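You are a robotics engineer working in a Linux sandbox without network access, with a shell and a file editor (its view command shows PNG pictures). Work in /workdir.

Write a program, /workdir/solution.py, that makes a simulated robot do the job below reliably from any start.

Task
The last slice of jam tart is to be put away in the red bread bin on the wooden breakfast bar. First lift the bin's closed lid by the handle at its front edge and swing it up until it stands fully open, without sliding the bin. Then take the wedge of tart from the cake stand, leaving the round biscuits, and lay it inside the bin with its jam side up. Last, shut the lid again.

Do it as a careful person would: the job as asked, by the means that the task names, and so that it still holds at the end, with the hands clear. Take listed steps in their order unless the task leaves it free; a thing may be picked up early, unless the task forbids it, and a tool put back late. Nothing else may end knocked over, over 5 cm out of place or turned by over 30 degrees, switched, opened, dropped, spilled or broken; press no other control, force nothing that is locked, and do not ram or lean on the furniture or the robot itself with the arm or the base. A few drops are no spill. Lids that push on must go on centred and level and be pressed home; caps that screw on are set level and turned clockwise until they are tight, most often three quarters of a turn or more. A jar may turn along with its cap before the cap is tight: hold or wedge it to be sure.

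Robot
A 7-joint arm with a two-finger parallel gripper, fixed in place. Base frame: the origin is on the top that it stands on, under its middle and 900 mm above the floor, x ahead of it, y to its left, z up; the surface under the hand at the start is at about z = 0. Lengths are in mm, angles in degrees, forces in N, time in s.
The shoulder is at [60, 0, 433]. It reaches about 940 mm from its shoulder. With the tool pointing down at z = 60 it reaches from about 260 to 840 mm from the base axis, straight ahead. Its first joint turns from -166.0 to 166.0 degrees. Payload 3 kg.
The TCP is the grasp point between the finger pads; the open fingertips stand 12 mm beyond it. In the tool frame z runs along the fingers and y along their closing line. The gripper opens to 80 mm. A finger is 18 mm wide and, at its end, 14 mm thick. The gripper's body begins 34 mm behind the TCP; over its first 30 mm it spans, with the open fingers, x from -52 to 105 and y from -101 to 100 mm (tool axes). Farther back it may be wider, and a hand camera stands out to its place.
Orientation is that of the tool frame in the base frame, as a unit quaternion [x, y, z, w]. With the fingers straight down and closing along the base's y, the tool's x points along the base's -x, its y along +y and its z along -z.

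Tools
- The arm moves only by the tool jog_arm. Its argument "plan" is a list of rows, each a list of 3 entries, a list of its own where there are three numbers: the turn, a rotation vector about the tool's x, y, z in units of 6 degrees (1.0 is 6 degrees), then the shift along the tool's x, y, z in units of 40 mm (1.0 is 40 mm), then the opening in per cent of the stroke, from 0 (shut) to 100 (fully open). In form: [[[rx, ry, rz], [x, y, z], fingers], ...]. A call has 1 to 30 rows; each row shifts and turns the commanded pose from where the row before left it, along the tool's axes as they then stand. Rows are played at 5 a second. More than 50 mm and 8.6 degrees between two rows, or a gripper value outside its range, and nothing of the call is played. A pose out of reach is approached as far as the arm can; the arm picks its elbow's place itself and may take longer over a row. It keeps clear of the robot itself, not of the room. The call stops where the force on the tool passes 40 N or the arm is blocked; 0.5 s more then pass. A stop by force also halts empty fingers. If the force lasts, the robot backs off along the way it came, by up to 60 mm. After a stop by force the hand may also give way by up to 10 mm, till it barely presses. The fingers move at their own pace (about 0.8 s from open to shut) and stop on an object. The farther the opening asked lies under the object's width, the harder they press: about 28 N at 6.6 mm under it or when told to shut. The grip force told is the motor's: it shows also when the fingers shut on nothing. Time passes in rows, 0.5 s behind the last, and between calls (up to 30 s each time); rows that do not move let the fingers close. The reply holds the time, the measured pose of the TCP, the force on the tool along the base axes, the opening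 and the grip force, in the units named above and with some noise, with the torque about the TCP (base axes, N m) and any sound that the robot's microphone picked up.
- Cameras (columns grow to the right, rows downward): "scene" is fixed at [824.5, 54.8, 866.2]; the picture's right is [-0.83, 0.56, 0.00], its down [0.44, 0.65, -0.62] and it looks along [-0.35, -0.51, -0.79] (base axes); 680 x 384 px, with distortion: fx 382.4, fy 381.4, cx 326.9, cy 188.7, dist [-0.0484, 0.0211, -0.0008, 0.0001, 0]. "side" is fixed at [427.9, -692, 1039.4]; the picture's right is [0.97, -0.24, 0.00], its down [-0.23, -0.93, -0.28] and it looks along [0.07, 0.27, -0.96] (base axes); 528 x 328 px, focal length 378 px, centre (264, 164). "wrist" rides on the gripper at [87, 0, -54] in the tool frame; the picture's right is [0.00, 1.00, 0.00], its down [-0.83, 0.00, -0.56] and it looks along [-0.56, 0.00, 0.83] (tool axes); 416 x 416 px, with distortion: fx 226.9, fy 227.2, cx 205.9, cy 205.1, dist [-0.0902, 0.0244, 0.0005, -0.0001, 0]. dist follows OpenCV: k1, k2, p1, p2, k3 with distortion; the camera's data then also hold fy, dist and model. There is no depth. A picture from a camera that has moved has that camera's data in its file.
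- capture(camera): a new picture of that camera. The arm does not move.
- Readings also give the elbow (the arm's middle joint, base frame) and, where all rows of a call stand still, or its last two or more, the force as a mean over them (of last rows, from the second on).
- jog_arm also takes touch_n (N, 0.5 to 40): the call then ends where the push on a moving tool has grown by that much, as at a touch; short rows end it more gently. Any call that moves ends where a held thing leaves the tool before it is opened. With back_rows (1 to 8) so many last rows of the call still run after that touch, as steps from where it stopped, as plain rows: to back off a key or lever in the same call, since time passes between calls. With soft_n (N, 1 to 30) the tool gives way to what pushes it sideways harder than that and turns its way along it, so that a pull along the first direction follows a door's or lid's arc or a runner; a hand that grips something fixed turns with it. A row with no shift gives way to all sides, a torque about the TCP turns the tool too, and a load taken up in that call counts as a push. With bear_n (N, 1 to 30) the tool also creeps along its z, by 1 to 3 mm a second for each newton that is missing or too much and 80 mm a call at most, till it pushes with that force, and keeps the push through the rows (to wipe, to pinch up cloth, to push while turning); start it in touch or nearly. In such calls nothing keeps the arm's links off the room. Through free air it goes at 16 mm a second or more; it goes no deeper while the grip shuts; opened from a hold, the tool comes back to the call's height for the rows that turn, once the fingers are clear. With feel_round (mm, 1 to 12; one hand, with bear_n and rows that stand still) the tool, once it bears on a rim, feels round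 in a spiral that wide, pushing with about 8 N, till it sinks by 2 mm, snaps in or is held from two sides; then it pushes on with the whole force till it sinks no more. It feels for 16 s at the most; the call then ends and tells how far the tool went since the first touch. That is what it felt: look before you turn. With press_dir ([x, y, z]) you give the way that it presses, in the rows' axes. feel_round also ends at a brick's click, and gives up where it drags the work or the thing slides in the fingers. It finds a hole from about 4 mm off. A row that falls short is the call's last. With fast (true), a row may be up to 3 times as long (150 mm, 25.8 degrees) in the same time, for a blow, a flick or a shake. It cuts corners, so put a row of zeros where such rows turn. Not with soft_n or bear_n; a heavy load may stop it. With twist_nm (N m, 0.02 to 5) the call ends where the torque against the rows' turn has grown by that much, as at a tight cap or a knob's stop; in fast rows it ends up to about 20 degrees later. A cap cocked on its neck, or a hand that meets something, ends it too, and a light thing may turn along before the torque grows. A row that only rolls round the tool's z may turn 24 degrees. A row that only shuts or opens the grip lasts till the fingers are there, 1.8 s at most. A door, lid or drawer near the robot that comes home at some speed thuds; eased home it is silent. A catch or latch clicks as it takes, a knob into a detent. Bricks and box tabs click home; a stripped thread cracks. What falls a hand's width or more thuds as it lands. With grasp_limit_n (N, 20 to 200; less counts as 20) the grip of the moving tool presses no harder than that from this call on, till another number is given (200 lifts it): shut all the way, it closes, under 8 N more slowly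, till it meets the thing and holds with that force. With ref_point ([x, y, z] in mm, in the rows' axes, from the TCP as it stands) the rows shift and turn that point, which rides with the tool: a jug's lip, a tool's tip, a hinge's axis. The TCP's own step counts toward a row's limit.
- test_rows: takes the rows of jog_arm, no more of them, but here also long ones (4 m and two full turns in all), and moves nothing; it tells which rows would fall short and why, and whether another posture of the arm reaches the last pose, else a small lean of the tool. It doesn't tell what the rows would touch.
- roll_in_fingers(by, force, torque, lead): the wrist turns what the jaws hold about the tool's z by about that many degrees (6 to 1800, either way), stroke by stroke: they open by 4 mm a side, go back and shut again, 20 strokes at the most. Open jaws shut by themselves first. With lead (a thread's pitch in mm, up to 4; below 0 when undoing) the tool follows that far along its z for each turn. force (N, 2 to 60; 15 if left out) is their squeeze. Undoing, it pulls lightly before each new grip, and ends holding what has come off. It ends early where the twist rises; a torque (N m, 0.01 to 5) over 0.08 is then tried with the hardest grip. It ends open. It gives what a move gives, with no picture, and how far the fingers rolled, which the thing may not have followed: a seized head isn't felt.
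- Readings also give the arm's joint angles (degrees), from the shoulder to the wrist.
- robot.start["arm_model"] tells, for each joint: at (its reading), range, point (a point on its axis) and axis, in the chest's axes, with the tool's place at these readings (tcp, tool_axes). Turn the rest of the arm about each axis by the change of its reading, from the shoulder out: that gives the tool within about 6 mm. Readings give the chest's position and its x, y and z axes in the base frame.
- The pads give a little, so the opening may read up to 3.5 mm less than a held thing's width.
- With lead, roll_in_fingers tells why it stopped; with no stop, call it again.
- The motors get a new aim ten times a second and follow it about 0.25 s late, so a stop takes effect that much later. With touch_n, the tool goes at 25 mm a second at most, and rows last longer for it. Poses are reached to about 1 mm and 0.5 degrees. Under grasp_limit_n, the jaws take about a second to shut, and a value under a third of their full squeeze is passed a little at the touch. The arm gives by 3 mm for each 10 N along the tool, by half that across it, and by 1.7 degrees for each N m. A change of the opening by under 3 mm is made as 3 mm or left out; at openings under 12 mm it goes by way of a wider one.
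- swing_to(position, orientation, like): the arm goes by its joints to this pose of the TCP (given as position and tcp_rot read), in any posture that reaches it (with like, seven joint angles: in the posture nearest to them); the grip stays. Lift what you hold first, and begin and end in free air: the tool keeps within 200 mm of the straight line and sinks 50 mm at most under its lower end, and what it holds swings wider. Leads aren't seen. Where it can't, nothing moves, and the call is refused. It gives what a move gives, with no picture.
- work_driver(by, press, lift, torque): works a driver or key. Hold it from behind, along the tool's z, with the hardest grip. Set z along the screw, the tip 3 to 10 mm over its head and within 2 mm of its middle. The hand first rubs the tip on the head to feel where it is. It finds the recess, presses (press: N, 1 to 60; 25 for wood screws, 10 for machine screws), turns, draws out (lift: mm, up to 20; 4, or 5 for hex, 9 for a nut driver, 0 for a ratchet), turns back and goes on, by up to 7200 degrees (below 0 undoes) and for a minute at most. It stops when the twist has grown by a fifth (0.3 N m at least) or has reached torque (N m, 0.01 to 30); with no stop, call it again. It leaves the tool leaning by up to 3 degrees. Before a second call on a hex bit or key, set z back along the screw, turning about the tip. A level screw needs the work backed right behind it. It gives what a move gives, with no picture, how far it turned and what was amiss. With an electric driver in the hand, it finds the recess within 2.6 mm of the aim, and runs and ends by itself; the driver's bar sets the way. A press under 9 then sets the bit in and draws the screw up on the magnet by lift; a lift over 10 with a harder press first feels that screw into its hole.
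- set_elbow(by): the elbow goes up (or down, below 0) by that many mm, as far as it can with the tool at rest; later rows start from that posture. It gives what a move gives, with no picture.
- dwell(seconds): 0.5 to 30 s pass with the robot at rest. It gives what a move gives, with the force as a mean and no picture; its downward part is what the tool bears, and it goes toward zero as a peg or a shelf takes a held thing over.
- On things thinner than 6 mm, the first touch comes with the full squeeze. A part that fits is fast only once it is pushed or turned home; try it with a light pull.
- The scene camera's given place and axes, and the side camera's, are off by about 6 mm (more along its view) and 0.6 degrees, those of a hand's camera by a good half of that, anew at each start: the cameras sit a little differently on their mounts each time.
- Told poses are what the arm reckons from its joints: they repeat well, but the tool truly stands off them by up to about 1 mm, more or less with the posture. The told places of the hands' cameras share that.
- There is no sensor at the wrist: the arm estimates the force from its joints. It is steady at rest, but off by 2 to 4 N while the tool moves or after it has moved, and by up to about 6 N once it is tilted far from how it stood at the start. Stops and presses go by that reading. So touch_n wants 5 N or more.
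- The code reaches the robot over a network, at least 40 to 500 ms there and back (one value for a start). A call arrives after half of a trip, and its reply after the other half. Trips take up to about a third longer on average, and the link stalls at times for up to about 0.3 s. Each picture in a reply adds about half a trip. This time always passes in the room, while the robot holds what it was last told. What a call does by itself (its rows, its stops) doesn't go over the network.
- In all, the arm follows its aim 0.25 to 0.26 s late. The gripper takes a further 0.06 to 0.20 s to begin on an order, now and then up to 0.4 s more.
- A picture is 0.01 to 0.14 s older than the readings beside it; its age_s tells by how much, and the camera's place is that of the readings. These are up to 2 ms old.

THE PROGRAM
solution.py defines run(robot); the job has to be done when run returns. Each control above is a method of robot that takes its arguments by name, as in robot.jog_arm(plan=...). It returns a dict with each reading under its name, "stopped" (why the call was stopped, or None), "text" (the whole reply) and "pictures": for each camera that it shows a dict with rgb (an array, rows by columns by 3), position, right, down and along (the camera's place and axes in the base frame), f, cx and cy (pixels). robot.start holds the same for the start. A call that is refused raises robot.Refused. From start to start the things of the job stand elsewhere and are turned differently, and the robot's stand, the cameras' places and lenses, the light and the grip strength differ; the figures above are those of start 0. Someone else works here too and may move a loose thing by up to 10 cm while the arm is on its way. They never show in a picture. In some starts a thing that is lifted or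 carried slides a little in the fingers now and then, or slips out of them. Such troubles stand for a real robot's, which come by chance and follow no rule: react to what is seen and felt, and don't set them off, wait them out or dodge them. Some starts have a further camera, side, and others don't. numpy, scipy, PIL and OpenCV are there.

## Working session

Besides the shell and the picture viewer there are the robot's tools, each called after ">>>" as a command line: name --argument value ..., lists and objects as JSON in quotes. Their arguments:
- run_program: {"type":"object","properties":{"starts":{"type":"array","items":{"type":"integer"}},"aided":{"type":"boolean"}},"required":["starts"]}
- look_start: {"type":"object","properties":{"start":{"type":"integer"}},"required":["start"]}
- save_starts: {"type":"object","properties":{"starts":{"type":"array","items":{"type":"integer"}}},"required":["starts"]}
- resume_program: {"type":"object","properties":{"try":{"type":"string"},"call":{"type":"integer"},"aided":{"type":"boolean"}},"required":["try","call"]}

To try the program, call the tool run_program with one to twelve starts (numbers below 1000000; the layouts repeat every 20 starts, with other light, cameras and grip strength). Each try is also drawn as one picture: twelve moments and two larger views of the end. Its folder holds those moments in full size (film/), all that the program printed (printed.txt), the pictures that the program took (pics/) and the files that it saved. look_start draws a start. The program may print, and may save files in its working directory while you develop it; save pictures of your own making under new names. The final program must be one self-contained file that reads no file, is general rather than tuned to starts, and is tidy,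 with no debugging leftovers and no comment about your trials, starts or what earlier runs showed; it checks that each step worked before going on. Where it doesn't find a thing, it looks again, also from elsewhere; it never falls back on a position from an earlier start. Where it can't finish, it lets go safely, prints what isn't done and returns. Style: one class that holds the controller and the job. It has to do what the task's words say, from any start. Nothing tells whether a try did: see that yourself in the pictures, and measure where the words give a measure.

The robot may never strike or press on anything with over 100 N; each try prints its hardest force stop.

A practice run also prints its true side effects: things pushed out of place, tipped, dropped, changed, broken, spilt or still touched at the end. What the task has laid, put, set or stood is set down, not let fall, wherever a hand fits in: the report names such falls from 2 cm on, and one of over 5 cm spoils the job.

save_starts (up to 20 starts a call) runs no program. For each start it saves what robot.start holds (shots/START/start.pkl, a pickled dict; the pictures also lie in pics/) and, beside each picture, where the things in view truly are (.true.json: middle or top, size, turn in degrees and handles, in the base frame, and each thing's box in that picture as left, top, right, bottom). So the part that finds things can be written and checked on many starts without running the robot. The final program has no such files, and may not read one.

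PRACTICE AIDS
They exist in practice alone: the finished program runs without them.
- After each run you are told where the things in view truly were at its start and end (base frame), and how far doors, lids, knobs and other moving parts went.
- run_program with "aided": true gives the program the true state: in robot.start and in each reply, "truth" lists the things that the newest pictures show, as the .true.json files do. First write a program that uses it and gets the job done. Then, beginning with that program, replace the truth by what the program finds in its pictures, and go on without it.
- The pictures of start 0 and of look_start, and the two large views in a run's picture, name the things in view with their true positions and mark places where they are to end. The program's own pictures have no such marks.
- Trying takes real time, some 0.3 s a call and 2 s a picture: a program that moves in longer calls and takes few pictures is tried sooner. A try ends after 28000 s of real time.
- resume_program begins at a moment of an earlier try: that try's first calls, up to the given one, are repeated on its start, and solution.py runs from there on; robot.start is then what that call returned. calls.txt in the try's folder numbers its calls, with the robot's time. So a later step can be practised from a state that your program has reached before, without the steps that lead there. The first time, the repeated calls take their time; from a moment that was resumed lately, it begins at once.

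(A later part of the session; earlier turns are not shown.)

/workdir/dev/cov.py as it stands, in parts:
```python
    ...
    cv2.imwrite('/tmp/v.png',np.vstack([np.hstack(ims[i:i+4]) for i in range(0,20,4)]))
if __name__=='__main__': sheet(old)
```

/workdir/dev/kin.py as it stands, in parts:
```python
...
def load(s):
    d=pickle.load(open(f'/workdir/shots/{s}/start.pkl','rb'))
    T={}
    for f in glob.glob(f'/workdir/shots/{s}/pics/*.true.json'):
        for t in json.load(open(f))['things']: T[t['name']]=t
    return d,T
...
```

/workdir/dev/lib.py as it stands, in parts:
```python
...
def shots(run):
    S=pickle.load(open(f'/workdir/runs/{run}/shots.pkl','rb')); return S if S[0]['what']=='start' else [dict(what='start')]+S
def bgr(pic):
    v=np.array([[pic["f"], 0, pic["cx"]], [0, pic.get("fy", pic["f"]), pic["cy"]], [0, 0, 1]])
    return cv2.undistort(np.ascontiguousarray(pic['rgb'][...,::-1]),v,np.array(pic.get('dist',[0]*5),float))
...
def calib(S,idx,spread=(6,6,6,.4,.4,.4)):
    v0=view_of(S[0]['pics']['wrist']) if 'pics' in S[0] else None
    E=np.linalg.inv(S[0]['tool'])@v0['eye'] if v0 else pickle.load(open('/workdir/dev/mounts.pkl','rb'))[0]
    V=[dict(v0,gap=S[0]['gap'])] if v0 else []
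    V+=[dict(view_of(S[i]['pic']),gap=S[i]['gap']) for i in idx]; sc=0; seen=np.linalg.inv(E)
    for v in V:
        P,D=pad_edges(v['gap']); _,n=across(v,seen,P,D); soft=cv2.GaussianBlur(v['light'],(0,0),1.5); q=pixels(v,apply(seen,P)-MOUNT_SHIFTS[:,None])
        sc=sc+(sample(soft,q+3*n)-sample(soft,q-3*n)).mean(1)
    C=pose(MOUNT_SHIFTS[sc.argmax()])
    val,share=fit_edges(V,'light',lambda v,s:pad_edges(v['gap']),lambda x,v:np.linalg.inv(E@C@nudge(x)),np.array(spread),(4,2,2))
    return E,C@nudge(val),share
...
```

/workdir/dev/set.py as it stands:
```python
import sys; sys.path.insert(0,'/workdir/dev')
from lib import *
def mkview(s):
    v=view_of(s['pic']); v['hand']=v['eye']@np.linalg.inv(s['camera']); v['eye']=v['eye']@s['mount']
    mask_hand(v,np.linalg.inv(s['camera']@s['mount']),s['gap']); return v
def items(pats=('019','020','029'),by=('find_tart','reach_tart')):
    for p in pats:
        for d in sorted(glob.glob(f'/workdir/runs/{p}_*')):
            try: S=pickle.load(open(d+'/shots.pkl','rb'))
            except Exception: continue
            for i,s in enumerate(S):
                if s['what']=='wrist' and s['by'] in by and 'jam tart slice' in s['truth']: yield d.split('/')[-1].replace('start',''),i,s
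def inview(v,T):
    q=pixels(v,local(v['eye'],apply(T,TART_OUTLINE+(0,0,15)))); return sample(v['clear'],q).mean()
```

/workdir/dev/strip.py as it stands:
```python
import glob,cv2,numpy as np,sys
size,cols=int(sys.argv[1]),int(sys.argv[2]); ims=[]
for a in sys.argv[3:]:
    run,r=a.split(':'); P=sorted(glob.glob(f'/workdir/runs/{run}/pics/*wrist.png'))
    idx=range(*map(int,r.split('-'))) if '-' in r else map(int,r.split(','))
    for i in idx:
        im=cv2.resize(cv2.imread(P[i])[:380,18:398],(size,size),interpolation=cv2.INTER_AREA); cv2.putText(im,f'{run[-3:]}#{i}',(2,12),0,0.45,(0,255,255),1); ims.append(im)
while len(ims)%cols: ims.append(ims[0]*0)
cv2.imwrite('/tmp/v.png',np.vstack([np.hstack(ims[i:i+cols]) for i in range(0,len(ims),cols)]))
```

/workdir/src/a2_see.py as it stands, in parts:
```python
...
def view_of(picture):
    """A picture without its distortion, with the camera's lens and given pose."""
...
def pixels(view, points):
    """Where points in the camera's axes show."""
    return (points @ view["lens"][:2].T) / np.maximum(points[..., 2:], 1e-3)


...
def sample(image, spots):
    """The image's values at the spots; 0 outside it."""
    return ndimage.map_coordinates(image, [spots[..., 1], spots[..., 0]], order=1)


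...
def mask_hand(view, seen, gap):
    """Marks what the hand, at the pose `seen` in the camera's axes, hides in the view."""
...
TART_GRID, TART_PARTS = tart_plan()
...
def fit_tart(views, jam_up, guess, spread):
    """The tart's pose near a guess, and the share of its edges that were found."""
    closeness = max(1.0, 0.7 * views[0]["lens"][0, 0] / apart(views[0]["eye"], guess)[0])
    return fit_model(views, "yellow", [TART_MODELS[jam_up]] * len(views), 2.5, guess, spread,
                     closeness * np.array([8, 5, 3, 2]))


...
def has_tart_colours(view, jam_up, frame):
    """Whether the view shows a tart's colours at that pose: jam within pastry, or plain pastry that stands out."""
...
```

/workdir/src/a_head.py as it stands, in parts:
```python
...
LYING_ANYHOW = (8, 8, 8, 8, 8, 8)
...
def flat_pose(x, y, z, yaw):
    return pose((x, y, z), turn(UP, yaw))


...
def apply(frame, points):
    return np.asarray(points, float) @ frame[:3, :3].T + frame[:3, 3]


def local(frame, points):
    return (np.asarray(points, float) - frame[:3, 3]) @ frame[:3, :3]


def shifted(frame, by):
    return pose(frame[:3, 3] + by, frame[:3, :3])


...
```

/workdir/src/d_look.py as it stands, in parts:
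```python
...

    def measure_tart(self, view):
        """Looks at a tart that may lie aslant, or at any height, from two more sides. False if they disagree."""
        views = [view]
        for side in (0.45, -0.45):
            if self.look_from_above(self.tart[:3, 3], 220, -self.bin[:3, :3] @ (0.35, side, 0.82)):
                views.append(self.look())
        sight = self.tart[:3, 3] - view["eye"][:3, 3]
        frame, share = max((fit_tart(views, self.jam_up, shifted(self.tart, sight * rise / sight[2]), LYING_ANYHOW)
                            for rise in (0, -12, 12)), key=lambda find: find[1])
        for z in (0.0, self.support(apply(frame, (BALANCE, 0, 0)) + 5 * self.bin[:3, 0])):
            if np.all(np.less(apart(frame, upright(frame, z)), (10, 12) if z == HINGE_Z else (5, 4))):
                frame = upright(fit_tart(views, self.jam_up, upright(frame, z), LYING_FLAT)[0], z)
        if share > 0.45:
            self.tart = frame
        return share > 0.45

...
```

>>> run_program --starts '[0,1,4,6,11,13,16,17]' --aided true

```text
start 0: the program ran to its end; ended at 37 s after 20 calls; force stops 0; side effects: none; picture: runs/060_start0/film.png
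truly, at the start (base frame, mm): bread bin lid middle [674.0, -382.0, 136.0], turned to -0.0 degrees (shut 0.0, open 78.0); jam tart slice middle [382.0, -660.0, 109.0], turned -117.0 degrees; bread bin middle [730.0, -417.0, 113.0], turned -122.0 degrees; calculator key 7 middle [293.0, -244.0, 16.0], slid to -0.0 (shut 0.0, open 3.0); calculator key 4 middle [272.0, -231.0, 16.0], slid to -0.0 (shut 0.0, open 3.0); calculator key 8 middle [280.0, -264.0, 16.0], slid to -0.0 (shut 0.0, open 3.0); calculator key 5 middle [259.0, -252.0, 16.0], slid to -0.0 (shut 0.0, open 3.0); calculator key 1 middle [251.0, -218.0, 16.0], slid to -0.0 (shut 0.0, open 3.0); calculator key 9 middle [268.0, -285.0, 16.0], slid to -0.0 (shut 0.0, open 3.0); calculator key 2 middle [238.0, -239.0, 16.0], slid to -0.0 (shut 0.0, open 3.0); grater presser middle [25.0, -313.0, 196.0], turned to -0.0 degrees (shut 0.0, open 120.0); calculator key 6 middle [247.0, -272.0, 16.0], slid to -0.0 (shut 0.0, open 3.0); calculator clear key middle [230.0, -206.0, 16.0], slid to -0.0 (shut 0.0, open 3.0); calculator divide key middle [256.0, -305.0, 16.0], slid to -0.0 (shut 0.0, open 3.0); calculator middle [262.0, -267.0, 7.0], turned -121.0 degrees; calculator key 3 middle [226.0, -260.0, 16.0], slid to -0.0 (shut 0.0, open 3.0)
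truly, at the end (base frame, mm): bread bin lid middle [674.0, -382.0, 136.0], turned to -0.0 degrees (shut 0.0, open 78.0); jam tart slice middle [382.0, -660.0, 109.0], turned -117.0 degrees; bread bin middle [730.0, -417.0, 113.0], turned -122.0 degrees; cake stand middle [428.0, -674.0, 63.0], turned -129.0 degrees; chocolate chip biscuit middle [445.0, -685.0, 106.0], turned -149.0 degrees; dipped biscuit middle [473.0, -631.0, 106.0], turned -149.0 degrees; dipped biscuit middle [479.0, -662.0, 117.0], turned -148.0 degrees; hard cheese piece middle [180.0, -471.0, 25.0], turned -117.0 degrees; hard cheese piece middle [126.0, -538.0, 25.0], turned -118.0 degrees; cocoa biscuit middle [439.0, -747.0, 106.0], turned -149.0 degrees; hard cheese piece middle [130.0, -486.0, 25.0], turned -117.0 degrees; olive wood board middle [128.0, -512.0, 7.0], turned -129.0 degrees; hard cheese piece middle [76.0, -553.0, 25.0], turned -150.0 degrees; juice glass middle [30.0, -729.0, 48.0], turned -129.0 degrees; calculator divide key middle [256.0, -305.0, 16.0], slid to -0.0 (shut 0.0, open 3.0); calculator times key middle [235.0, -293.0, 16.0], slid to -0.0 (shut 0.0, open 3.0)
truly, parts that move: bread bin lid turns from 0 (shut) to 78 (open) degrees: -0 at the start, -0 to -0 on the way, -0 at the end; calculator key 7 slides from 0 (shut) to 3 (open) mm: -0 at the start, -0 to -0 on the way, -0 at the end; calculator key 4 slides from 0 (shut) to 3 (open) mm: -0 at the start, -0 to -0 on the way, -0 at the end; calculator key 8 slides from 0 (shut) to 3 (open) mm: -0 at the start, -0 to -0 on the way, -0 at the end; calculator key 5 slides from 0 (shut) to 3 (open) mm: -0 at the start, -0 to -0 on the way, -0 at the end; calculator key 1 slides from 0 (shut) to 3 (open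) mm: -0 at the start, -0 to -0 on the way, -0 at the end; calculator key 9 slides from 0 (shut) to 3 (open) mm: -0 at the start, -0 to -0 on the way, -0 at the end; calculator key 2 slides from 0 (shut) to 3 (open) mm: -0 at the start, -0 to -0 on the way, -0 at the end
- [ 384. -659.  100.] True [ 383. -660.  100.] True - - [ 383. -661.  100.] True edge None

start 1: the program ran to its end; ended at 35 s after 19 calls; force stops 0; side effects: none; picture: runs/060_start1/film.png
truly, at the start (base frame, mm): bread bin lid middle [499.0, 530.0, 136.0], turned to -0.0 degrees (shut 0.0, open 78.0); jam tart slice middle [854.0, 146.0, 109.0], turned -35.0 degrees; bread bin middle [546.0, 576.0, 113.0], turned -46.0 degrees; nutcracker lever middle [-51.0, 367.0, 180.0], turned to 0.1 degrees (shut 0.0, open 55.0); walnut middle [149.0, 191.0, 21.0], turned 172.0 degrees; walnut middle [194.0, 199.0, 21.0], turned 48.0 degrees; lever nutcracker middle [-31.0, 335.0, 39.0], turned 33.0 degrees; walnut middle [169.0, 168.0, 21.0], turned -45.0 degrees; nut dish middle [163.0, 173.0, 14.0], turned -47.0 degrees; walnut middle [144.0, 144.0, 19.0], turned -153.0 degrees; walnut middle [185.0, 140.0, 20.0], turned -48.0 degrees
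truly, at the end (base frame, mm): bread bin lid middle [499.0, 530.0, 136.0], turned to -0.0 degrees (shut 0.0, open 78.0); jam tart slice middle [854.0, 146.0, 109.0], turned -35.0 degrees; bread bin middle [546.0, 576.0, 113.0], turned -46.0 degrees; hard cheese piece middle [636.0, -24.0, 25.0], turned -35.0 degrees; hard cheese piece middle [642.0, -76.0, 25.0], turned -35.0 degrees; calculator divide key middle [482.0, 75.0, 16.0], slid to -0.0 (shut 0.0, open 3.0); hard cheese piece middle [694.0, -88.0, 25.0], turned -37.0 degrees; olive wood board middle [668.0, -82.0, 7.0], turned -47.0 degrees; calculator times key middle [467.0, 56.0, 16.0], slid to -0.0 (shut 0.0, open 3.0); calculator key 9 middle [464.0, 90.0, 16.0], slid to -0.0 (shut 0.0, open 3.0); calculator key 6 middle [448.0, 71.0, 16.0], slid to -0.0 (shut 0.0, open 3.0); calculator minus key middle [451.0, 37.0, 16.0], slid to -0.0 (shut 0.0, open 3.0); calculator key 8 middle [445.0, 105.0, 16.0], slid to -0.0 (shut 0.0, open 3.0); calculator middle [446.0, 87.0, 7.0], turned -39.0 degrees; dipped biscuit middle [839.0, 239.0, 106.0], turned -67.0 degrees; calculator key 3 middle [433.0, 52.0, 16.0], slid to -0.0 (shut 0.0, open 3.0)
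truly, parts that move: bread bin lid turns from 0 (shut) to 78 (open) degrees: -0 at the start, -0 to -0 on the way, -0 at the end; nutcracker lever turns from 0 (shut) to 55 (open) degrees: 0.1 at the start, 0.1 to 0.1 on the way, 0.1 at the end; calculator key 7 slides from 0 (shut) to 3 (open) mm: -0 at the start, -0 to -0 on the way, -0 at the end; calculator key 4 slides from 0 (shut) to 3 (open) mm: -0 at the start, -0 to -0 on the way, -0 at the end; calculator key 8 slides from 0 (shut) to 3 (open) mm: -0 at the start, -0 to -0 on the way, -0 at the end; calculator key 1 slides from 0 (shut) to 3 (open) mm: -0 at the start, -0 to -0 on the way, -0 at the end; calculator key 5 slides from 0 (shut) to 3 (open) mm: -0 at the start, -0 to -0 on the way, -0 at the end; calculator key 9 slides from 0 (shut) to 3 (open) mm: -0 at the start, -0 to -0 on the way, -0 at the end
- - - - - - edge None

start 4: the program ran to its end; ended at 35 s after 18 calls; force stops 0; side effects: none; picture: runs/060_start4/film.png
truly, at the start (base frame, mm): bread bin lid middle [417.0, 615.0, 136.0], turned to -0.0 degrees (shut 0.0, open 78.0); jam tart slice middle [733.0, 279.0, 109.0], turned -32.0 degrees; bread bin middle [463.0, 663.0, 113.0], turned -44.0 degrees; grater presser middle [407.0, -96.0, 196.0], turned to -0.0 degrees (shut 0.0, open 120.0); grater crank middle [399.0, -81.0, 121.0], turned to -0.0 degrees (shut 0.0, open 360.0); calculator divide key middle [419.0, 135.0, 16.0], slid to -0.0 (shut 0.0, open 3.0); calculator times key middle [404.0, 115.0, 16.0], slid to -0.0 (shut 0.0, open 3.0); calculator key 9 middle [399.0, 149.0, 16.0], slid to -0.0 (shut 0.0, open 3.0); calculator key 6 middle [385.0, 129.0, 16.0], slid to -0.0 (shut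 0.0, open 3.0); calculator minus key middle [390.0, 95.0, 16.0], slid to -0.0 (shut 0.0, open 3.0); calculator key 8 middle [380.0, 163.0, 16.0], slid to -0.0 (shut 0.0, open 3.0); calculator key 3 middle [370.0, 109.0, 16.0], slid to -0.0 (shut 0.0, open 3.0); calculator key 5 middle [365.0, 143.0, 16.0], slid to -0.0 (shut 0.0, open 3.0); calculator plus key middle [376.0, 75.0, 16.0], slid to -0.0 (shut 0.0, open 3.0); calculator key 7 middle [360.0, 177.0, 16.0], slid to -0.0 (shut 0.0, open 3.0); calculator key 2 middle [351.0, 123.0, 16.0], slid to -0.0 (shut 0.0, open 3.0)
truly, at the end (base frame, mm): bread bin lid middle [417.0, 615.0, 136.0], turned to -0.0 degrees (shut 0.0, open 78.0); jam tart slice middle [733.0, 279.0, 109.0], turned -32.0 degrees; bread bin middle [463.0, 663.0, 113.0], turned -44.0 degrees; hard cheese piece middle [578.0, 46.0, 25.0], turned -32.0 degrees; hard cheese piece middle [588.0, -5.0, 25.0], turned -31.0 degrees; hard cheese piece middle [640.0, -14.0, 25.0], turned -33.0 degrees; olive wood board middle [614.0, -10.0, 7.0], turned -44.0 degrees; hard cheese piece middle [650.0, -65.0, 25.0], turned -65.0 degrees; calculator divide key middle [419.0, 135.0, 16.0], slid to -0.0 (shut 0.0, open 3.0); cake stand middle [750.0, 324.0, 63.0], turned -44.0 degrees; calculator times key middle [404.0, 115.0, 16.0], slid to -0.0 (shut 0.0, open 3.0); calculator key 9 middle [399.0, 149.0, 16.0], slid to -0.0 (shut 0.0, open 3.0); chocolate chip biscuit middle [763.0, 340.0, 106.0], turned -64.0 degrees; calculator minus key middle [390.0, 95.0, 16.0], slid to -0.0 (shut 0.0, open 3.0); calculator key 6 middle [385.0, 129.0, 16.0], slid to -0.0 (shut 0.0, open 3.0); dipped biscuit middle [712.0, 372.0, 106.0], turned -64.0 degrees
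truly, parts that move: bread bin lid turns from 0 (shut) to 78 (open) degrees: -0 at the start, -0 to -0 on the way, -0 at the end; grater presser turns from 0 (shut) to 120 (open) degrees: -0 at the start, -0 to -0 on the way, -0 at the end; grater crank turns from 0 (shut) to 360 (open) degrees: -0 at the start, -0 to -0 on the way, -0 at the end; calculator divide key slides from 0 (shut) to 3 (open) mm: -0 at the start, -0 to -0 on the way, -0 at the end; calculator times key slides from 0 (shut) to 3 (open) mm: -0 at the start, -0 to -0 on the way, -0 at the end; calculator key 9 slides from 0 (shut) to 3 (open) mm: -0 at the start, -0 to -0 on the way, -0 at the end; calculator key 6 slides from 0 (shut) to 3 (open) mm: -0 at the start, -0 to -0 on the way, -0 at the end; calculator minus key slides from 0 (shut) to 3 (open) mm: -0 at the start, -0 to -0 on the way, -0 at the end
- - - - - - edge None

start 6: the program ran to its end; ended at 33 s after 20 calls; force stops 0; side effects: none; picture: runs/060_start6/film.png
truly, at the start (base frame, mm): bread bin lid middle [275.0, -216.0, 136.0], turned to -0.0 degrees (shut 0.0, open 78.0); jam tart slice middle [288.0, -676.0, 109.0], turned -73.0 degrees; bread bin middle [342.0, -210.0, 113.0], turned -85.0 degrees
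truly, at the end (base frame, mm): bread bin lid middle [275.0, -216.0, 136.0], turned to -0.0 degrees (shut 0.0, open 78.0); jam tart slice middle [288.0, -676.0, 109.0], turned -73.0 degrees; bread bin middle [342.0, -210.0, 113.0], turned -85.0 degrees; calculator divide key middle [-38.0, -634.0, 16.0], slid to -0.0 (shut 0.0, open 3.0); calculator key 9 middle [-43.0, -611.0, 16.0], slid to -0.0 (shut 0.0, open 3.0); calculator key 8 middle [-48.0, -587.0, 16.0], slid to -0.0 (shut 0.0, open 3.0); calculator times key middle [-61.0, -639.0, 16.0], slid to -0.0 (shut 0.0, open 3.0); calculator key 6 middle [-67.0, -616.0, 16.0], slid to -0.0 (shut 0.0, open 3.0); hard cheese piece middle [23.0, -806.0, 25.0], turned -73.0 degrees; calculator middle [-59.0, -602.0, 7.0], turned -77.0 degrees; calculator key 7 middle [-53.0, -564.0, 16.0], slid to -0.0 (shut 0.0, open 3.0); calculator key 5 middle [-72.0, -593.0, 16.0], slid to -0.0 (shut 0.0, open 3.0); calculator minus key middle [-85.0, -645.0, 16.0], slid to -0.0 (shut 0.0, open 3.0); cake stand middle [331.0, -655.0, 63.0], turned -85.0 degrees; dipped biscuit middle [334.0, -593.0, 106.0], turned -105.0 degrees; calculator key 4 middle [-77.0, -569.0, 16.0], slid to -0.0 (shut 0.0, open 3.0)
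truly, parts that move: bread bin lid turns from 0 (shut) to 78 (open) degrees: -0 at the start, -0 to -0 on the way, -0 at the end; nutcracker lever turns from 0 (shut) to 55 (open) degrees: 0.1 at the start, 0.1 to 0.1 on the way, 0.1 at the end; calculator key 7 slides from 0 (shut) to 3 (open) mm: -0 at the start, -0 to -0 on the way, -0 at the end; calculator key 4 slides from 0 (shut) to 3 (open) mm: -0 at the start, -0 to -0 on the way, -0 at the end; calculator key 8 slides from 0 (shut) to 3 (open) mm: -0 at the start, -0 to -0 on the way, -0 at the end; calculator key 1 slides from 0 (shut) to 3 (open) mm: -0 at the start, -0 to -0 on the way, -0 at the end; calculator key 5 slides from 0 (shut) to 3 (open) mm: -0 at the start, -0 to -0 on the way, -0 at the end; calculator key 9 slides from 0 (shut) to 3 (open) mm: -0 at the start, -0 to -0 on the way, -0 at the end
- - - - - - edge None

start 11: the program ran to its end; ended at 44 s after 24 calls; force stops 0; side effects: none; picture: runs/060_start11/film.png
truly, at the start (base frame, mm): bread bin lid middle [347.0, -133.0, 136.0], turned to -0.0 degrees (shut 0.0, open 78.0); jam tart slice middle [291.0, -569.0, 109.0], turned -74.0 degrees; bread bin middle [414.0, -134.0, 113.0], turned -91.0 degrees
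truly, at the end (base frame, mm): bread bin lid middle [347.0, -133.0, 136.0], turned to -0.0 degrees (shut 0.0, open 78.0); jam tart slice middle [291.0, -569.0, 109.0], turned -74.0 degrees; bread bin middle [414.0, -134.0, 113.0], turned -91.0 degrees; dipped biscuit middle [338.0, -487.0, 106.0], turned -106.0 degrees; cake stand middle [335.0, -548.0, 63.0], turned -86.0 degrees; chocolate chip biscuit middle [354.0, -545.0, 106.0], turned -106.0 degrees; dipped biscuit middle [364.0, -506.0, 117.0], turned -105.0 degrees; calculator key 9 middle [-34.0, -567.0, 16.0], slid to -0.0 (shut 0.0, open 3.0); calculator divide key middle [-29.0, -591.0, 16.0], slid to -0.0 (shut 0.0, open 3.0); calculator key 8 middle [-39.0, -544.0, 16.0], slid to -0.0 (shut 0.0, open 3.0); calculator key 7 middle [-44.0, -520.0, 16.0], slid to -0.0 (shut 0.0, open 3.0); calculator middle [-51.0, -558.0, 7.0], turned -78.0 degrees; calculator key 6 middle [-58.0, -572.0, 16.0], slid to -0.0 (shut 0.0, open 3.0); calculator times key middle [-53.0, -596.0, 16.0], slid to -0.0 (shut 0.0, open 3.0); calculator key 5 middle [-63.0, -549.0, 16.0], slid to -0.0 (shut 0.0, open 3.0); calculator key 4 middle [-68.0, -525.0, 16.0], slid to -0.0 (shut 0.0, open 3.0)
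truly, parts that move: bread bin lid turns from 0 (shut) to 78 (open) degrees: -0 at the start, -0 to -0 on the way, -0 at the end; calculator key 7 slides from 0 (shut) to 3 (open) mm: -0 at the start, -0 to -0 on the way, -0 at the end; calculator key 8 slides from 0 (shut) to 3 (open) mm: -0 at the start, -0 to -0 on the way, -0 at the end; calculator key 4 slides from 0 (shut) to 3 (open) mm: -0 at the start, -0 to -0 on the way, -0 at the end; calculator key 9 slides from 0 (shut) to 3 (open) mm: -0 at the start, -0 to -0 on the way, -0 at the end; calculator key 5 slides from 0 (shut) to 3 (open) mm: -0 at the start, -0 to -0 on the way, -0 at the end; calculator divide key slides from 0 (shut) to 3 (open) mm: -0 at the start, -0 to -0 on the way, -0 at the end; calculator key 1 slides from 0 (shut) to 3 (open) mm: -0 at the start, -0 to -0 on the way, -0 at the end
- - - - - - edge None

start 13: the program ran to its end; ended at 34 s after 21 calls; force stops 0; side effects: none; picture: runs/060_start13/film.png
truly, at the start (base frame, mm): bread bin lid middle [278.0, -295.0, 136.0], turned to -0.0 degrees (shut 0.0, open 78.0); jam tart slice middle [226.0, -711.0, 109.0], turned -78.0 degrees; bread bin middle [345.0, -301.0, 113.0], turned -95.0 degrees; grater presser middle [-228.0, -697.0, 196.0], turned to -0.0 degrees (shut 0.0, open 120.0); calculator key 7 middle [-62.0, -476.0, 16.0], slid to -0.0 (shut 0.0, open 3.0); calculator key 8 middle [-59.0, -499.0, 16.0], slid to -0.0 (shut 0.0, open 3.0); calculator key 4 middle [-86.0, -479.0, 16.0], slid to -0.0 (shut 0.0, open 3.0); calculator key 5 middle [-83.0, -503.0, 16.0], slid to -0.0 (shut 0.0, open 3.0); calculator key 9 middle [-56.0, -523.0, 16.0], slid to -0.0 (shut 0.0, open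 3.0); calculator key 1 middle [-111.0, -482.0, 16.0], slid to -0.0 (shut 0.0, open 3.0); calculator key 6 middle [-80.0, -526.0, 16.0], slid to -0.0 (shut 0.0, open 3.0); calculator key 2 middle [-107.0, -506.0, 16.0], slid to -0.0 (shut 0.0, open 3.0); calculator divide key middle [-53.0, -547.0, 16.0], slid to -0.0 (shut 0.0, open 3.0); calculator key 3 middle [-104.0, -530.0, 16.0], slid to -0.0 (shut 0.0, open 3.0); calculator clear key middle [-135.0, -485.0, 16.0], slid to -0.0 (shut 0.0, open 3.0); grater crank middle [-222.0, -681.0, 121.0], turned to -0.0 degrees (shut 0.0, open 360.0)
truly, at the end (base frame, mm): bread bin lid middle [278.0, -295.0, 136.0], turned to -0.0 degrees (shut 0.0, open 78.0); jam tart slice middle [226.0, -711.0, 109.0], turned -78.0 degrees; bread bin middle [345.0, -301.0, 113.0], turned -95.0 degrees; hard cheese piece middle [-8.0, -724.0, 25.0], turned -78.0 degrees; hard cheese piece middle [-38.0, -766.0, 25.0], turned -78.0 degrees; hard cheese piece middle [-9.0, -810.0, 25.0], turned -80.0 degrees; olive wood board middle [-23.0, -789.0, 7.0], turned -90.0 degrees; calculator divide key middle [-53.0, -547.0, 16.0], slid to -0.0 (shut 0.0, open 3.0); calculator times key middle [-77.0, -550.0, 16.0], slid to -0.0 (shut 0.0, open 3.0); hard cheese piece middle [-39.0, -852.0, 25.0], turned -112.0 degrees; calculator key 9 middle [-56.0, -523.0, 16.0], slid to -0.0 (shut 0.0, open 3.0); calculator minus key middle [-101.0, -553.0, 16.0], slid to -0.0 (shut 0.0, open 3.0); calculator key 6 middle [-80.0, -526.0, 16.0], slid to -0.0 (shut 0.0, open 3.0); cake stand middle [270.0, -693.0, 63.0], turned -90.0 degrees; calculator plus key middle [-125.0, -557.0, 16.0], slid to -0.0 (shut 0.0, open 3.0); calculator key 8 middle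 [-59.0, -499.0, 16.0], slid to -0.0 (shut 0.0, open 3.0)
truly, parts that move: bread bin lid turns from 0 (shut) to 78 (open) degrees: -0 at the start, -0 to -0 on the way, -0 at the end; grater presser turns from 0 (shut) to 120 (open) degrees: -0 at the start, -0 to -0 on the way, -0 at the end; calculator key 7 slides from 0 (shut) to 3 (open) mm: -0 at the start, -0 to -0 on the way, -0 at the end; calculator key 8 slides from 0 (shut) to 3 (open) mm: -0 at the start, -0 to -0 on the way, -0 at the end; calculator key 4 slides from 0 (shut) to 3 (open) mm: -0 at the start, -0 to -0 on the way, -0 at the end; calculator key 5 slides from 0 (shut) to 3 (open) mm: -0 at the start, -0 to -0 on the way, -0 at the end; calculator key 9 slides from 0 (shut) to 3 (open) mm: -0 at the start, -0 to -0 on the way, -0 at the end; calculator key 1 slides from 0 (shut) to 3 (open) mm: -0 at the start, -0 to -0 on the way, -0 at the end
[ -32. -489.   10.] False - [ 225. -709.  100.] True - - - edge None

start 16: the program ran to its end; ended at 32 s after 21 calls; force stops 0; side effects: none; picture: runs/060_start16/film.png
truly, at the start (base frame, mm): bread bin lid middle [313.0, -350.0, 136.0], turned to -0.0 degrees (shut 0.0, open 78.0); jam tart slice middle [250.0, -760.0, 109.0], turned -80.0 degrees; bread bin middle [379.0, -355.0, 113.0], turned -94.0 degrees; calculator divide key middle [-64.0, -536.0, 16.0], slid to -0.0 (shut 0.0, open 3.0); calculator key 9 middle [-66.0, -512.0, 16.0], slid to -0.0 (shut 0.0, open 3.0); calculator key 8 middle [-69.0, -488.0, 16.0], slid to -0.0 (shut 0.0, open 3.0); calculator times key middle [-88.0, -539.0, 16.0], slid to -0.0 (shut 0.0, open 3.0); calculator key 7 middle [-71.0, -464.0, 16.0], slid to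 -0.0 (shut 0.0, open 3.0); calculator key 6 middle [-91.0, -515.0, 16.0], slid to -0.0 (shut 0.0, open 3.0); calculator key 5 middle [-93.0, -491.0, 16.0], slid to -0.0 (shut 0.0, open 3.0); calculator key 4 middle [-96.0, -467.0, 16.0], slid to -0.0 (shut 0.0, open 3.0); calculator middle [-82.0, -502.0, 7.0], turned -84.0 degrees; calculator minus key middle [-113.0, -541.0, 16.0], slid to -0.0 (shut 0.0, open 3.0); calculator key 3 middle [-115.0, -517.0, 16.0], slid to -0.0 (shut 0.0, open 3.0); calculator key 2 middle [-118.0, -493.0, 16.0], slid to -0.0 (shut 0.0, open 3.0); calculator key 1 middle [-120.0, -470.0, 16.0], slid to -0.0 (shut 0.0, open 3.0)
truly, at the end (base frame, mm): bread bin lid middle [313.0, -350.0, 136.0], turned to -0.0 degrees (shut 0.0, open 78.0); jam tart slice middle [250.0, -760.0, 109.0], turned -80.0 degrees; bread bin middle [379.0, -355.0, 113.0], turned -94.0 degrees; hard cheese piece middle [-24.0, -714.0, 25.0], turned -80.0 degrees; hard cheese piece middle [-27.0, -800.0, 25.0], turned -81.0 degrees; hard cheese piece middle [-55.0, -756.0, 25.0], turned -80.0 degrees; olive wood board middle [-41.0, -778.0, 7.0], turned -92.0 degrees; hard cheese piece middle [-58.0, -842.0, 25.0], turned -113.0 degrees; cake stand middle [295.0, -743.0, 63.0], turned -92.0 degrees; dipped biscuit middle [305.0, -682.0, 106.0], turned -112.0 degrees; chocolate chip biscuit middle [315.0, -742.0, 106.0], turned -112.0 degrees; dipped biscuit middle [329.0, -704.0, 117.0], turned -111.0 degrees; cocoa biscuit middle [347.0, -795.0, 106.0], turned -112.0 degrees; calculator divide key middle [-64.0, -536.0, 16.0], slid to -0.0 (shut 0.0, open 3.0); calculator times key middle [-88.0, -539.0, 16.0], slid to -0.0 (shut 0.0, open 3.0); juice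 glass middle [11.0, -1010.0, 48.0], turned -92.0 degrees
truly, parts that move: bread bin lid turns from 0 (shut) to 78 (open) degrees: -0 at the start, -0 to -0 on the way, -0 at the end; calculator divide key slides from 0 (shut) to 3 (open) mm: -0 at the start, -0 to -0 on the way, -0 at the end; calculator key 9 slides from 0 (shut) to 3 (open) mm: -0 at the start, -0 to -0 on the way, -0 at the end; calculator key 8 slides from 0 (shut) to 3 (open) mm: -0 at the start, -0 to -0 on the way, -0 at the end; calculator times key slides from 0 (shut) to 3 (open) mm: -0 at the start, -0 to -0 on the way, -0 at the end; calculator key 7 slides from 0 (shut) to 3 (open) mm: -0 at the start, -0 to -0 on the way, -0 at the end; calculator key 6 slides from 0 (shut) to 3 (open) mm: -0 at the start, -0 to -0 on the way, -0 at the end; calculator key 5 slides from 0 (shut) to 3 (open) mm: -0 at the start, -0 to -0 on the way, -0 at the end
- - - - - - edge None

start 17: the program ran to its end; ended at 29 s after 19 calls; force stops 0; side effects: none; picture: runs/060_start17/film.png
truly, at the start (base frame, mm): bread bin lid middle [424.0, 647.0, 136.0], turned to -0.0 degrees (shut 0.0, open 78.0); jam tart slice middle [754.0, 325.0, 109.0], turned -29.0 degrees; bread bin middle [468.0, 697.0, 113.0], turned -41.0 degrees; nutcracker lever middle [-170.0, 390.0, 180.0], turned to 0.1 degrees (shut 0.0, open 55.0)
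truly, at the end (base frame, mm): bread bin lid middle [424.0, 647.0, 136.0], turned to -0.0 degrees (shut 0.0, open 78.0); jam tart slice middle [754.0, 325.0, 109.0], turned -29.0 degrees; bread bin middle [468.0, 697.0, 113.0], turned -41.0 degrees; hard cheese piece middle [555.0, 76.0, 25.0], turned -29.0 degrees; hard cheese piece middle [620.0, 19.0, 25.0], turned -31.0 degrees; hard cheese piece middle [568.0, 25.0, 25.0], turned -29.0 degrees; olive wood board middle [594.0, 22.0, 7.0], turned -41.0 degrees; hard cheese piece middle [632.0, -32.0, 25.0], turned -63.0 degrees; cake stand middle [770.0, 371.0, 63.0], turned -41.0 degrees; chocolate chip biscuit middle [782.0, 387.0, 106.0], turned -61.0 degrees; dipped biscuit middle [729.0, 417.0, 106.0], turned -61.0 degrees; dipped biscuit middle [761.0, 422.0, 117.0], turned -60.0 degrees; cocoa biscuit middle [843.0, 378.0, 106.0], turned -61.0 degrees; calculator divide key middle [392.0, 158.0, 16.0], slid to -0.0 (shut 0.0, open 3.0); calculator times key middle [379.0, 137.0, 16.0], slid to -0.0 (shut 0.0, open 3.0); juice glass middle [807.0, -85.0, 48.0], turned -41.0 degrees
truly, parts that move: bread bin lid turns from 0 (shut) to 78 (open) degrees: -0 at the start, -0 to -0 on the way, -0 at the end; nutcracker lever turns from 0 (shut) to 55 (open) degrees: 0.1 at the start, 0.1 to 0.1 on the way, 0.1 at the end; calculator key 7 slides from 0 (shut) to 3 (open) mm: -0 at the start, -0 to -0 on the way, -0 at the end; calculator key 8 slides from 0 (shut) to 3 (open) mm: -0 at the start, -0 to -0 on the way, -0 at the end; calculator key 4 slides from 0 (shut) to 3 (open) mm: -0 at the start, -0 to -0 on the way, -0 at the end; calculator key 9 slides from 0 (shut) to 3 (open) mm: -0 at the start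, -0 to -0 on the way, -0 at the end; calculator key 5 slides from 0 (shut) to 3 (open) mm: -0 at the start, -0 to -0 on the way, -0 at the end; calculator divide key slides from 0 (shut) to 3 (open) mm: -0 at the start, -0 to -0 on the way, -0 at the end
- - - - - - edge None
```

```bash
cd /workdir && ls runs/060_start13/pics; python3 dev/strip.py 400 3 060_start13:3-9; cat runs/060_start13/pics/000_wrist.json | head -c 900; echo; sed -n 1,60p dev/ev15.py; ls runs/*/shots.pkl | wc -l
```

```text
000_scene.json
000_scene.png
000_side.json
000_side.png
000_wrist.json
000_wrist.png
001_scene.json
001_scene.png
002_wrist.json
002_wrist.png
003_side.json
003_side.png
005_wrist.json
005_wrist.png
009_wrist.json
009_wrist.png
012_wrist.json
012_wrist.png
016_wrist.json
016_wrist.png
020_wrist.json
020_wrist.png
022_wrist.json
022_wrist.png
026_wrist.json
026_wrist.png
{"position": [-117.3, -447.7, 501.7], "right": [0.0008, 1.0, -0.0002], "down": [0.8266, -0.0006, 0.5628], "along": [0.5628, -0.0006, -0.8266], "f": 226.9, "cx": 205.9, "cy": 205.1, "fy": 227.2, "dist": [-0.0902, 0.0244, 0.0005, -0.0001, 0], "model": "radial", "age_s": 0.037}
from set import *
ims=[]
for a in sys.argv[1:]:
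    r,st,i=a.split(':'); s=pickle.load(open(f'/workdir/runs/{r}_start{st}/shots.pkl','rb'))[int(i)]; view=mkview(s); up=s['jam_up']
    frame,sh=fit_tart([view],up,s['tart'],LYING_FLAT)
    spots = pixels(view, local(view["eye"], apply(frame, TART_GRID)))
    colour, clear = sample(view["yellow"], spots), sample(view["clear"], spots) > 0
    print(a,round(sh,2),has_tart_colours(view,up,frame),[round(clear[p].mean(),2) for p in TART_PARTS],[round(float(np.median(colour[p&clear])),2) for p in TART_PARTS],round(float(tart_matches(view,up,[frame,shifted(frame,np.array([9,9,0])),shifted(frame,np.array([-9,-9,0]))])[0]),2))
    seen=np.linalg.inv(view['eye'])@frame; P,D=outline(TART_MODELS[up],2.5,view,seen); sp,n=across(view,seen,P,D)
    im=bgr(s['pic']); dots(im,sp[::2],1,(255,128,0)); ims.append(im)
cv2.imwrite('/tmp/v.png',np.hstack(ims))
95
```

View /tmp/v.png

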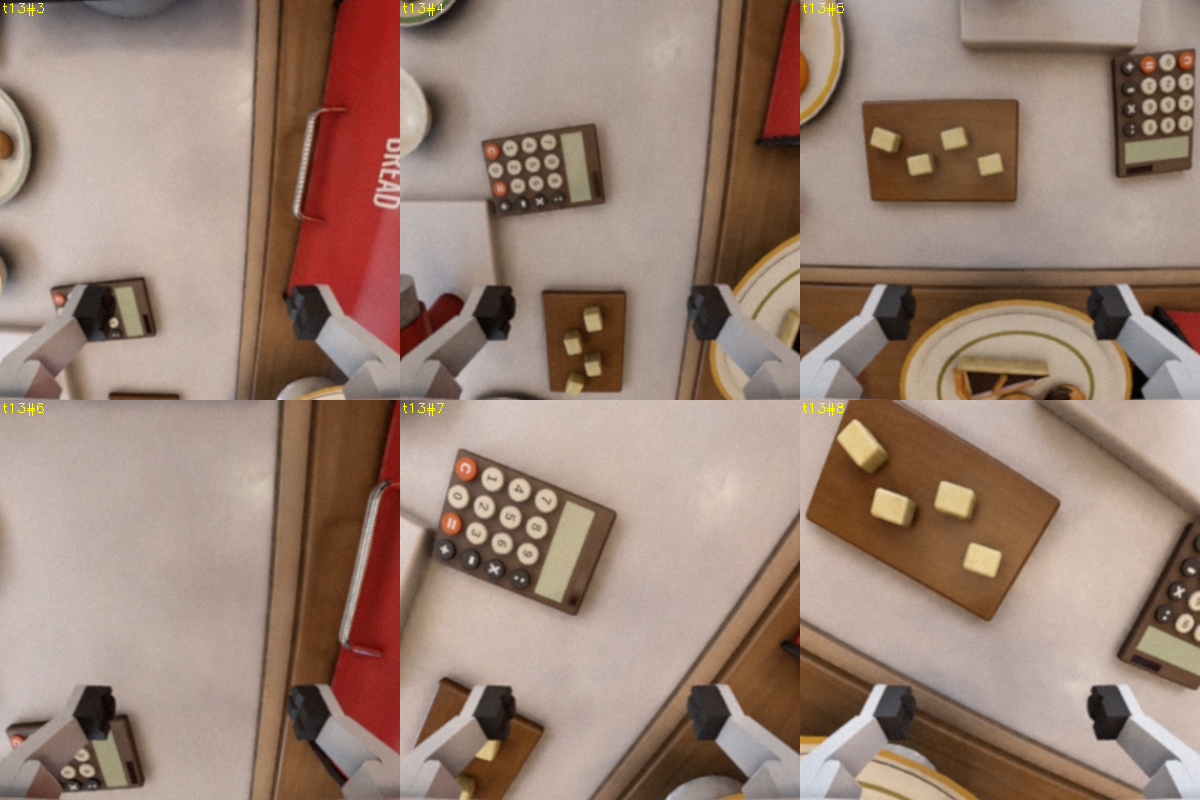

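```bash
cd /workdir/dev && cat set.py && cat > ev19.py <<'EOF'
from set import *
import json
def jview(f):
    d=json.load(open(f.replace('.png','.json'))); d['rgb']=cv2.imread(f)[...,::-1]; v=view_of(d); v['pic']=d
    mask_hand(v,np.linalg.inv(E0),80); return v
E0=pickle.load(open('/workdir/dev/mounts.pkl','rb'))[0]
def col(v,frame):
    sp=pixels(v,local(v['eye'],apply(frame,TART_GRID)))[TART_PARTS[0]|TART_PARTS[1]]
    im=bgr(v['pic']).astype(np.float32); c=np.array([np.median(sample(im[...,k],sp)) for k in (2,1,0)])
    return c.round(), round(float(np.median(sample(v['red'],sp))),2), round(float(np.median(sample(v['tint'],sp))),2)
if __name__=='__main__':
    V=[jview(f) for f in sorted(glob.glob('/workdir/runs/060_start13/pics/*wrist.png'))]
    for yaw in (-83,97):
      for idx in ((3,4,7),(3,5,7),(3,6,7),(3,4,6)):
        vs=[V[i] for i in idx]
        fr,sh=max((fit_tart(vs,False,flat_pose(-32,-500,z,yaw),LYING_ANYHOW) for z in (-2,10,22)),key=lambda f:f[1])
        print('calc',yaw,idx,round(sh,2),fr[:3,3],[has_tart_colours(v,False,fr) for v in vs],col(vs[1],fr))
    for f in sorted(glob.glob('/workdir/runs/*/shots.pkl')):
        S=pickle.load(open(f,'rb'))
        for i in range(1,len(S)-2):
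            if S[i].get('by')=='measure_tart' and S[i-1].get('by')=='find_tart' and S[i+1].get('by')=='measure_tart':
                vs=[dict(mkview(s),pic=s['pic']) for s in S[i-1:i+2]]; up=S[i]['jam_up']; g=S[i]['tart']; sight=g[:3,3]-vs[0]['eye'][:3,3]
                fr,sh=max((fit_tart(vs,up,shifted(g,sight*r/sight[2]),LYING_ANYHOW) for r in (0,-12,12)),key=lambda f:f[1])
                t=S[i]['truth'].get('jam tart slice')
                print(f.split('/')[3],i,'up' if up else 'DN',round(sh,2),'z',round(fr[2,3]),'err',t and round(np.linalg.norm(fr[:2,3]-t['centre'][:2])),[int(has_tart_colours(v,up,fr)) for v in vs],*(() if up else col(vs[1],fr)))
EOF
python3 ev19.py
```

```text
import sys; sys.path.insert(0,'/workdir/dev')
from lib import *
def mkview(s):
    v=view_of(s['pic']); v['hand']=v['eye']@np.linalg.inv(s['camera']); v['eye']=v['eye']@s['mount']
    mask_hand(v,np.linalg.inv(s['camera']@s['mount']),s['gap']); return v
def items(pats=('019','020','029'),by=('find_tart','reach_tart')):
    for p in pats:
        for d in sorted(glob.glob(f'/workdir/runs/{p}_*')):
            try: S=pickle.load(open(d+'/shots.pkl','rb'))
            except Exception: continue
            for i,s in enumerate(S):
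                if s['what']=='wrist' and s['by'] in by and 'jam tart slice' in s['truth']: yield d.split('/')[-1].replace('start',''),i,s
def inview(v,T):
    q=pixels(v,local(v['eye'],apply(T,TART_OUTLINE+(0,0,15)))); return sample(v['clear'],q).mean()
calc -83 (3, 4, 7) 0.44 [ -32.3  -498.18    1.58] [np.True_, np.True_, np.True_] (array([147., 139., 112.], dtype=float32), -0.06, 0.15)
calc -83 (3, 5, 7) 0.43 [ -31.28 -498.5    -0.74] [np.True_, np.False_, np.True_] (array([150., 142., 112.], dtype=float32), -0.09, 0.16)
calc -83 (3, 6, 7) 0.47 [ -29.37 -498.96    0.6 ] [np.True_, np.False_, np.False_] (array([140., 126., 105.], dtype=float32), -0.02, 0.14)
calc -83 (3, 4, 6) 0.45 [ -29.79 -498.7     0.52] [np.True_, np.False_, np.False_] (array([147., 138., 112.], dtype=float32), -0.06, 0.15)
calc 97 (3, 4, 7) 0.36 [ -26.01 -499.71   -5.78] [np.False_, np.False_, np.False_] (array([151., 140., 116.], dtype=float32), -0.05, 0.15)
calc 97 (3, 5, 7) 0.39 [ -31.13 -498.8     0.09] [np.False_, np.False_, np.False_] (array([151., 143., 114.], dtype=float32), -0.04, 0.16)
calc 97 (3, 6, 7) 0.43 [ -28.45 -498.49    0.41] [np.False_, False, np.False_] (array([123., 105.,  93.], dtype=float32), 0.01, 0.09)
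calc 97 (3, 4, 6) 0.42 [ -31.65 -501.05    5.93] [np.False_, np.False_, False] (array([151., 140., 116.], dtype=float32), -0.04, 0.15)
033_start19 10 up 0.91 z 31 err 2 [1, 1, 1]
033_start19 13 up 0.91 z 30 err 2 [1, 1, 1]
033_start19 29 DN 0.9 z 28 err 1 [1, 1, 1] [207. 173. 112.] -0.11 0.28
034_start19 1 DN 0.88 z 28 err 1 [1, 1, 1] [201. 169. 109.] -0.11 0.28
035_start19 1 DN 0.9 z 28 err 1 [1, 1, 1] [213. 182. 122.] -0.11 0.27
035_start19 13 DN 0.95 z 28 err 2 [1, 1, 1] [204. 174. 115.] -0.11 0.27
036_start19 1 DN 0.9 z 28 err 1 [1, 1, 1] [212. 181. 120.] -0.11 0.27
037_start19 1 DN 0.9 z 28 err 1 [1, 1, 1] [212. 181. 120.] -0.11 0.27
038_start19 1 DN 0.9 z 28 err 1 [1, 1, 1] [211. 180. 119.] -0.11 0.27
038_start19 14 up 0.92 z 31 err 2 [1, 1, 1]
039_start121 14 up 0.88 z 105 err 1 [1, 1, 1]
039_start121 22 up 0.89 z 1 err 1 [1, 1, 1]
039_start121 25 up 0.9 z 1 err 2 [1, 1, 1]
039_start121 28 up 0.91 z 1 err 2 [1, 1, 1]
039_start121 31 up 0.9 z 1 err 2 [1, 1, 1]
039_start121 34 up 0.92 z 1 err 2 [1, 1, 1]
039_start121 37 up 0.91 z 1 err 2 [1, 1, 1]
039_start121 40 up 0.9 z 1 err 2 [1, 1, 1]
039_start121 43 up 0.91 z 1 err 2 [1, 1, 1]
039_start121 46 up 0.91 z 1 err 2 [1, 1, 1]
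039_start121 49 up 0.91 z 1 err 2 [1, 1, 1]
039_start123 16 up 0.94 z 16 err 3 [1, 1, 1]
039_start123 22 up 0.96 z 16 err 4 [1, 1, 1]
039_start123 28 up 0.95 z 16 err 4 [1, 1, 1]
039_start127 14 up 0.96 z 0 err 1 [1, 1, 1]
039_start127 17 up 0.96 z 0 err 2 [1, 1, 1]
039_start127 20 up 0.95 z 0 err 1 [1, 1, 1]
039_start127 23 up 0.95 z 1 err 2 [1, 1, 1]
039_start127 26 up 0.95 z 0 err 2 [1, 1, 1]
039_start127 29 up 0.95 z 1 err 1 [1, 1, 1]
039_start127 32 up 0.94 z 0 err 2 [1, 1, 1]
039_start127 35 up 0.96 z 0 err 2 [1, 1, 1]
039_start127 38 up 0.95 z 0 err 2 [1, 1, 1]
039_start127 41 up 0.96 z 0 err 1 [1, 1, 1]
039_start127 44 up 0.95 z 1 err 1 [1, 1, 1]
040_start142 13 up 0.91 z 14 err 2 [1, 1, 1]
040_start144 13 up 0.95 z 6 err 3 [1, 1, 1]
040_start146 13 DN 0.93 z 0 err 2 [1, 1, 1] [232. 201. 139.] -0.11 0.25
040_start146 24 DN 0.88 z 28 err 2 [1, 1, 1] [219. 181. 115.] -0.11 0.3
040_start146 30 DN 0.91 z 28 err 3 [1, 1, 1] [206. 171. 107.] -0.11 0.29
040_start146 38 up 0.89 z 30 err 2 [1, 1, 1]
040_start148 13 up 0.95 z 0 err 2 [1, 1, 1]
040_start151 13 DN 0.91 z 2 err 2 [1, 1, 1] [232. 193. 131.] -0.08 0.26
040_start151 21 DN 0.94 z 2 err 2 [1, 1, 1] [225. 188. 128.] -0.08 0.26
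040_start151 32 DN 0.93 z 27 err 2 [1, 1, 1] [214. 168. 101.] -0.08 0.32
040_start151 39 DN 0.96 z 26 err 2 [1, 1, 1] [219. 178. 119.] -0.06 0.27
040_start151 45 DN 0.89 z 27 err 1 [1, 1, 1] [224. 175. 104.] -0.08 0.32
040_start151 54 DN 0.89 z 28 err 2 [1, 1, 1] [195. 153.  91.] -0.08 0.31
040_start151 58 DN 0.92 z 28 err 2 [1, 1, 1] [201. 157.  94.] -0.08 0.32
040_start151 67 DN 0.32 z 21 err 12 [1, 0, 0] [212. 171. 112.] -0.06 0.26
040_start151 71 DN 0.44 z 17 err 11 [1, 0, 0] [189. 152.  98.] -0.06 0.27
040_start151 74 DN 0.57 z 22 err 1 [1, 0, 0] [215. 179. 135.] -0.0 0.11
040_start151 82 DN 0.78 z 21 err 3 [1, 1, 0] [228. 185. 125.] -0.06 0.27
040_start151 87 DN 0.79 z 21 err 3 [1, 1, 0] [196. 158. 104.] -0.06 0.27
040_start151 95 DN 0.8 z 20 err 3 [1, 1, 1] [188. 152. 101.] -0.06 0.26
040_start151 100 DN 0.79 z 21 err 3 [1, 1, 1] [197. 159. 105.] -0.06 0.27
040_start151 105 DN 0.8 z 21 err 3 [1, 1, 0] [194. 156. 103.] -0.06 0.27
040_start154 13 up 0.73 z 0 err 3 [1, 1, 1]
040_start156 13 up 0.92 z 1 err 1 [1, 1, 1]
040_start158 13 up 0.95 z 3 err 2 [1, 1, 1]
040_start158 20 up 0.91 z 4 err 2 [1, 1, 1]
041_start137 22 up 0.85 z 21 err 2 [1, 1, 1]
041_start139 19 up 0.83 z 1 err 1 [1, 1, 1]
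041_start141 19 up 0.91 z 13 err 2 [1, 1, 1]
049_start163 19 up 0.95 z 18 err 3 [1, 1, 1]
049_start163 28 DN 0.93 z -1 err 1 [1, 1, 1] [171. 135.  89.] -0.05 0.26
049_start163 35 DN 0.94 z 29 err 2 [1, 1, 1] [144. 111.  69.] -0.04 0.27
049_start163 42 DN 0.88 z 28 err 2 [1, 1, 1] [163. 126.  79.] -0.05 0.28
049_start163 49 DN 0.96 z 14 err 4 [1, 1, 1] [169. 135.  92.] -0.04 0.24
049_start163 56 DN 0.94 z 28 err 2 [1, 1, 1] [187. 146.  93.] -0.05 0.28
049_start163 63 DN 0.91 z 28 err 2 [1, 1, 1] [166. 129.  81.] -0.05 0.28
050_start163 27 DN 0.44 z 26 err 8 [1, 0, 0] [124.  72.  33.] 0.06 0.28
051_start135 7 up 0.87 z 0 err 2 [1, 1, 1]
052_start163 13 up 0.97 z 18 err 3 [1, 1, 1]
059_start205 9 up 0.8 z 1 err 1 [1, 1, 1]
```

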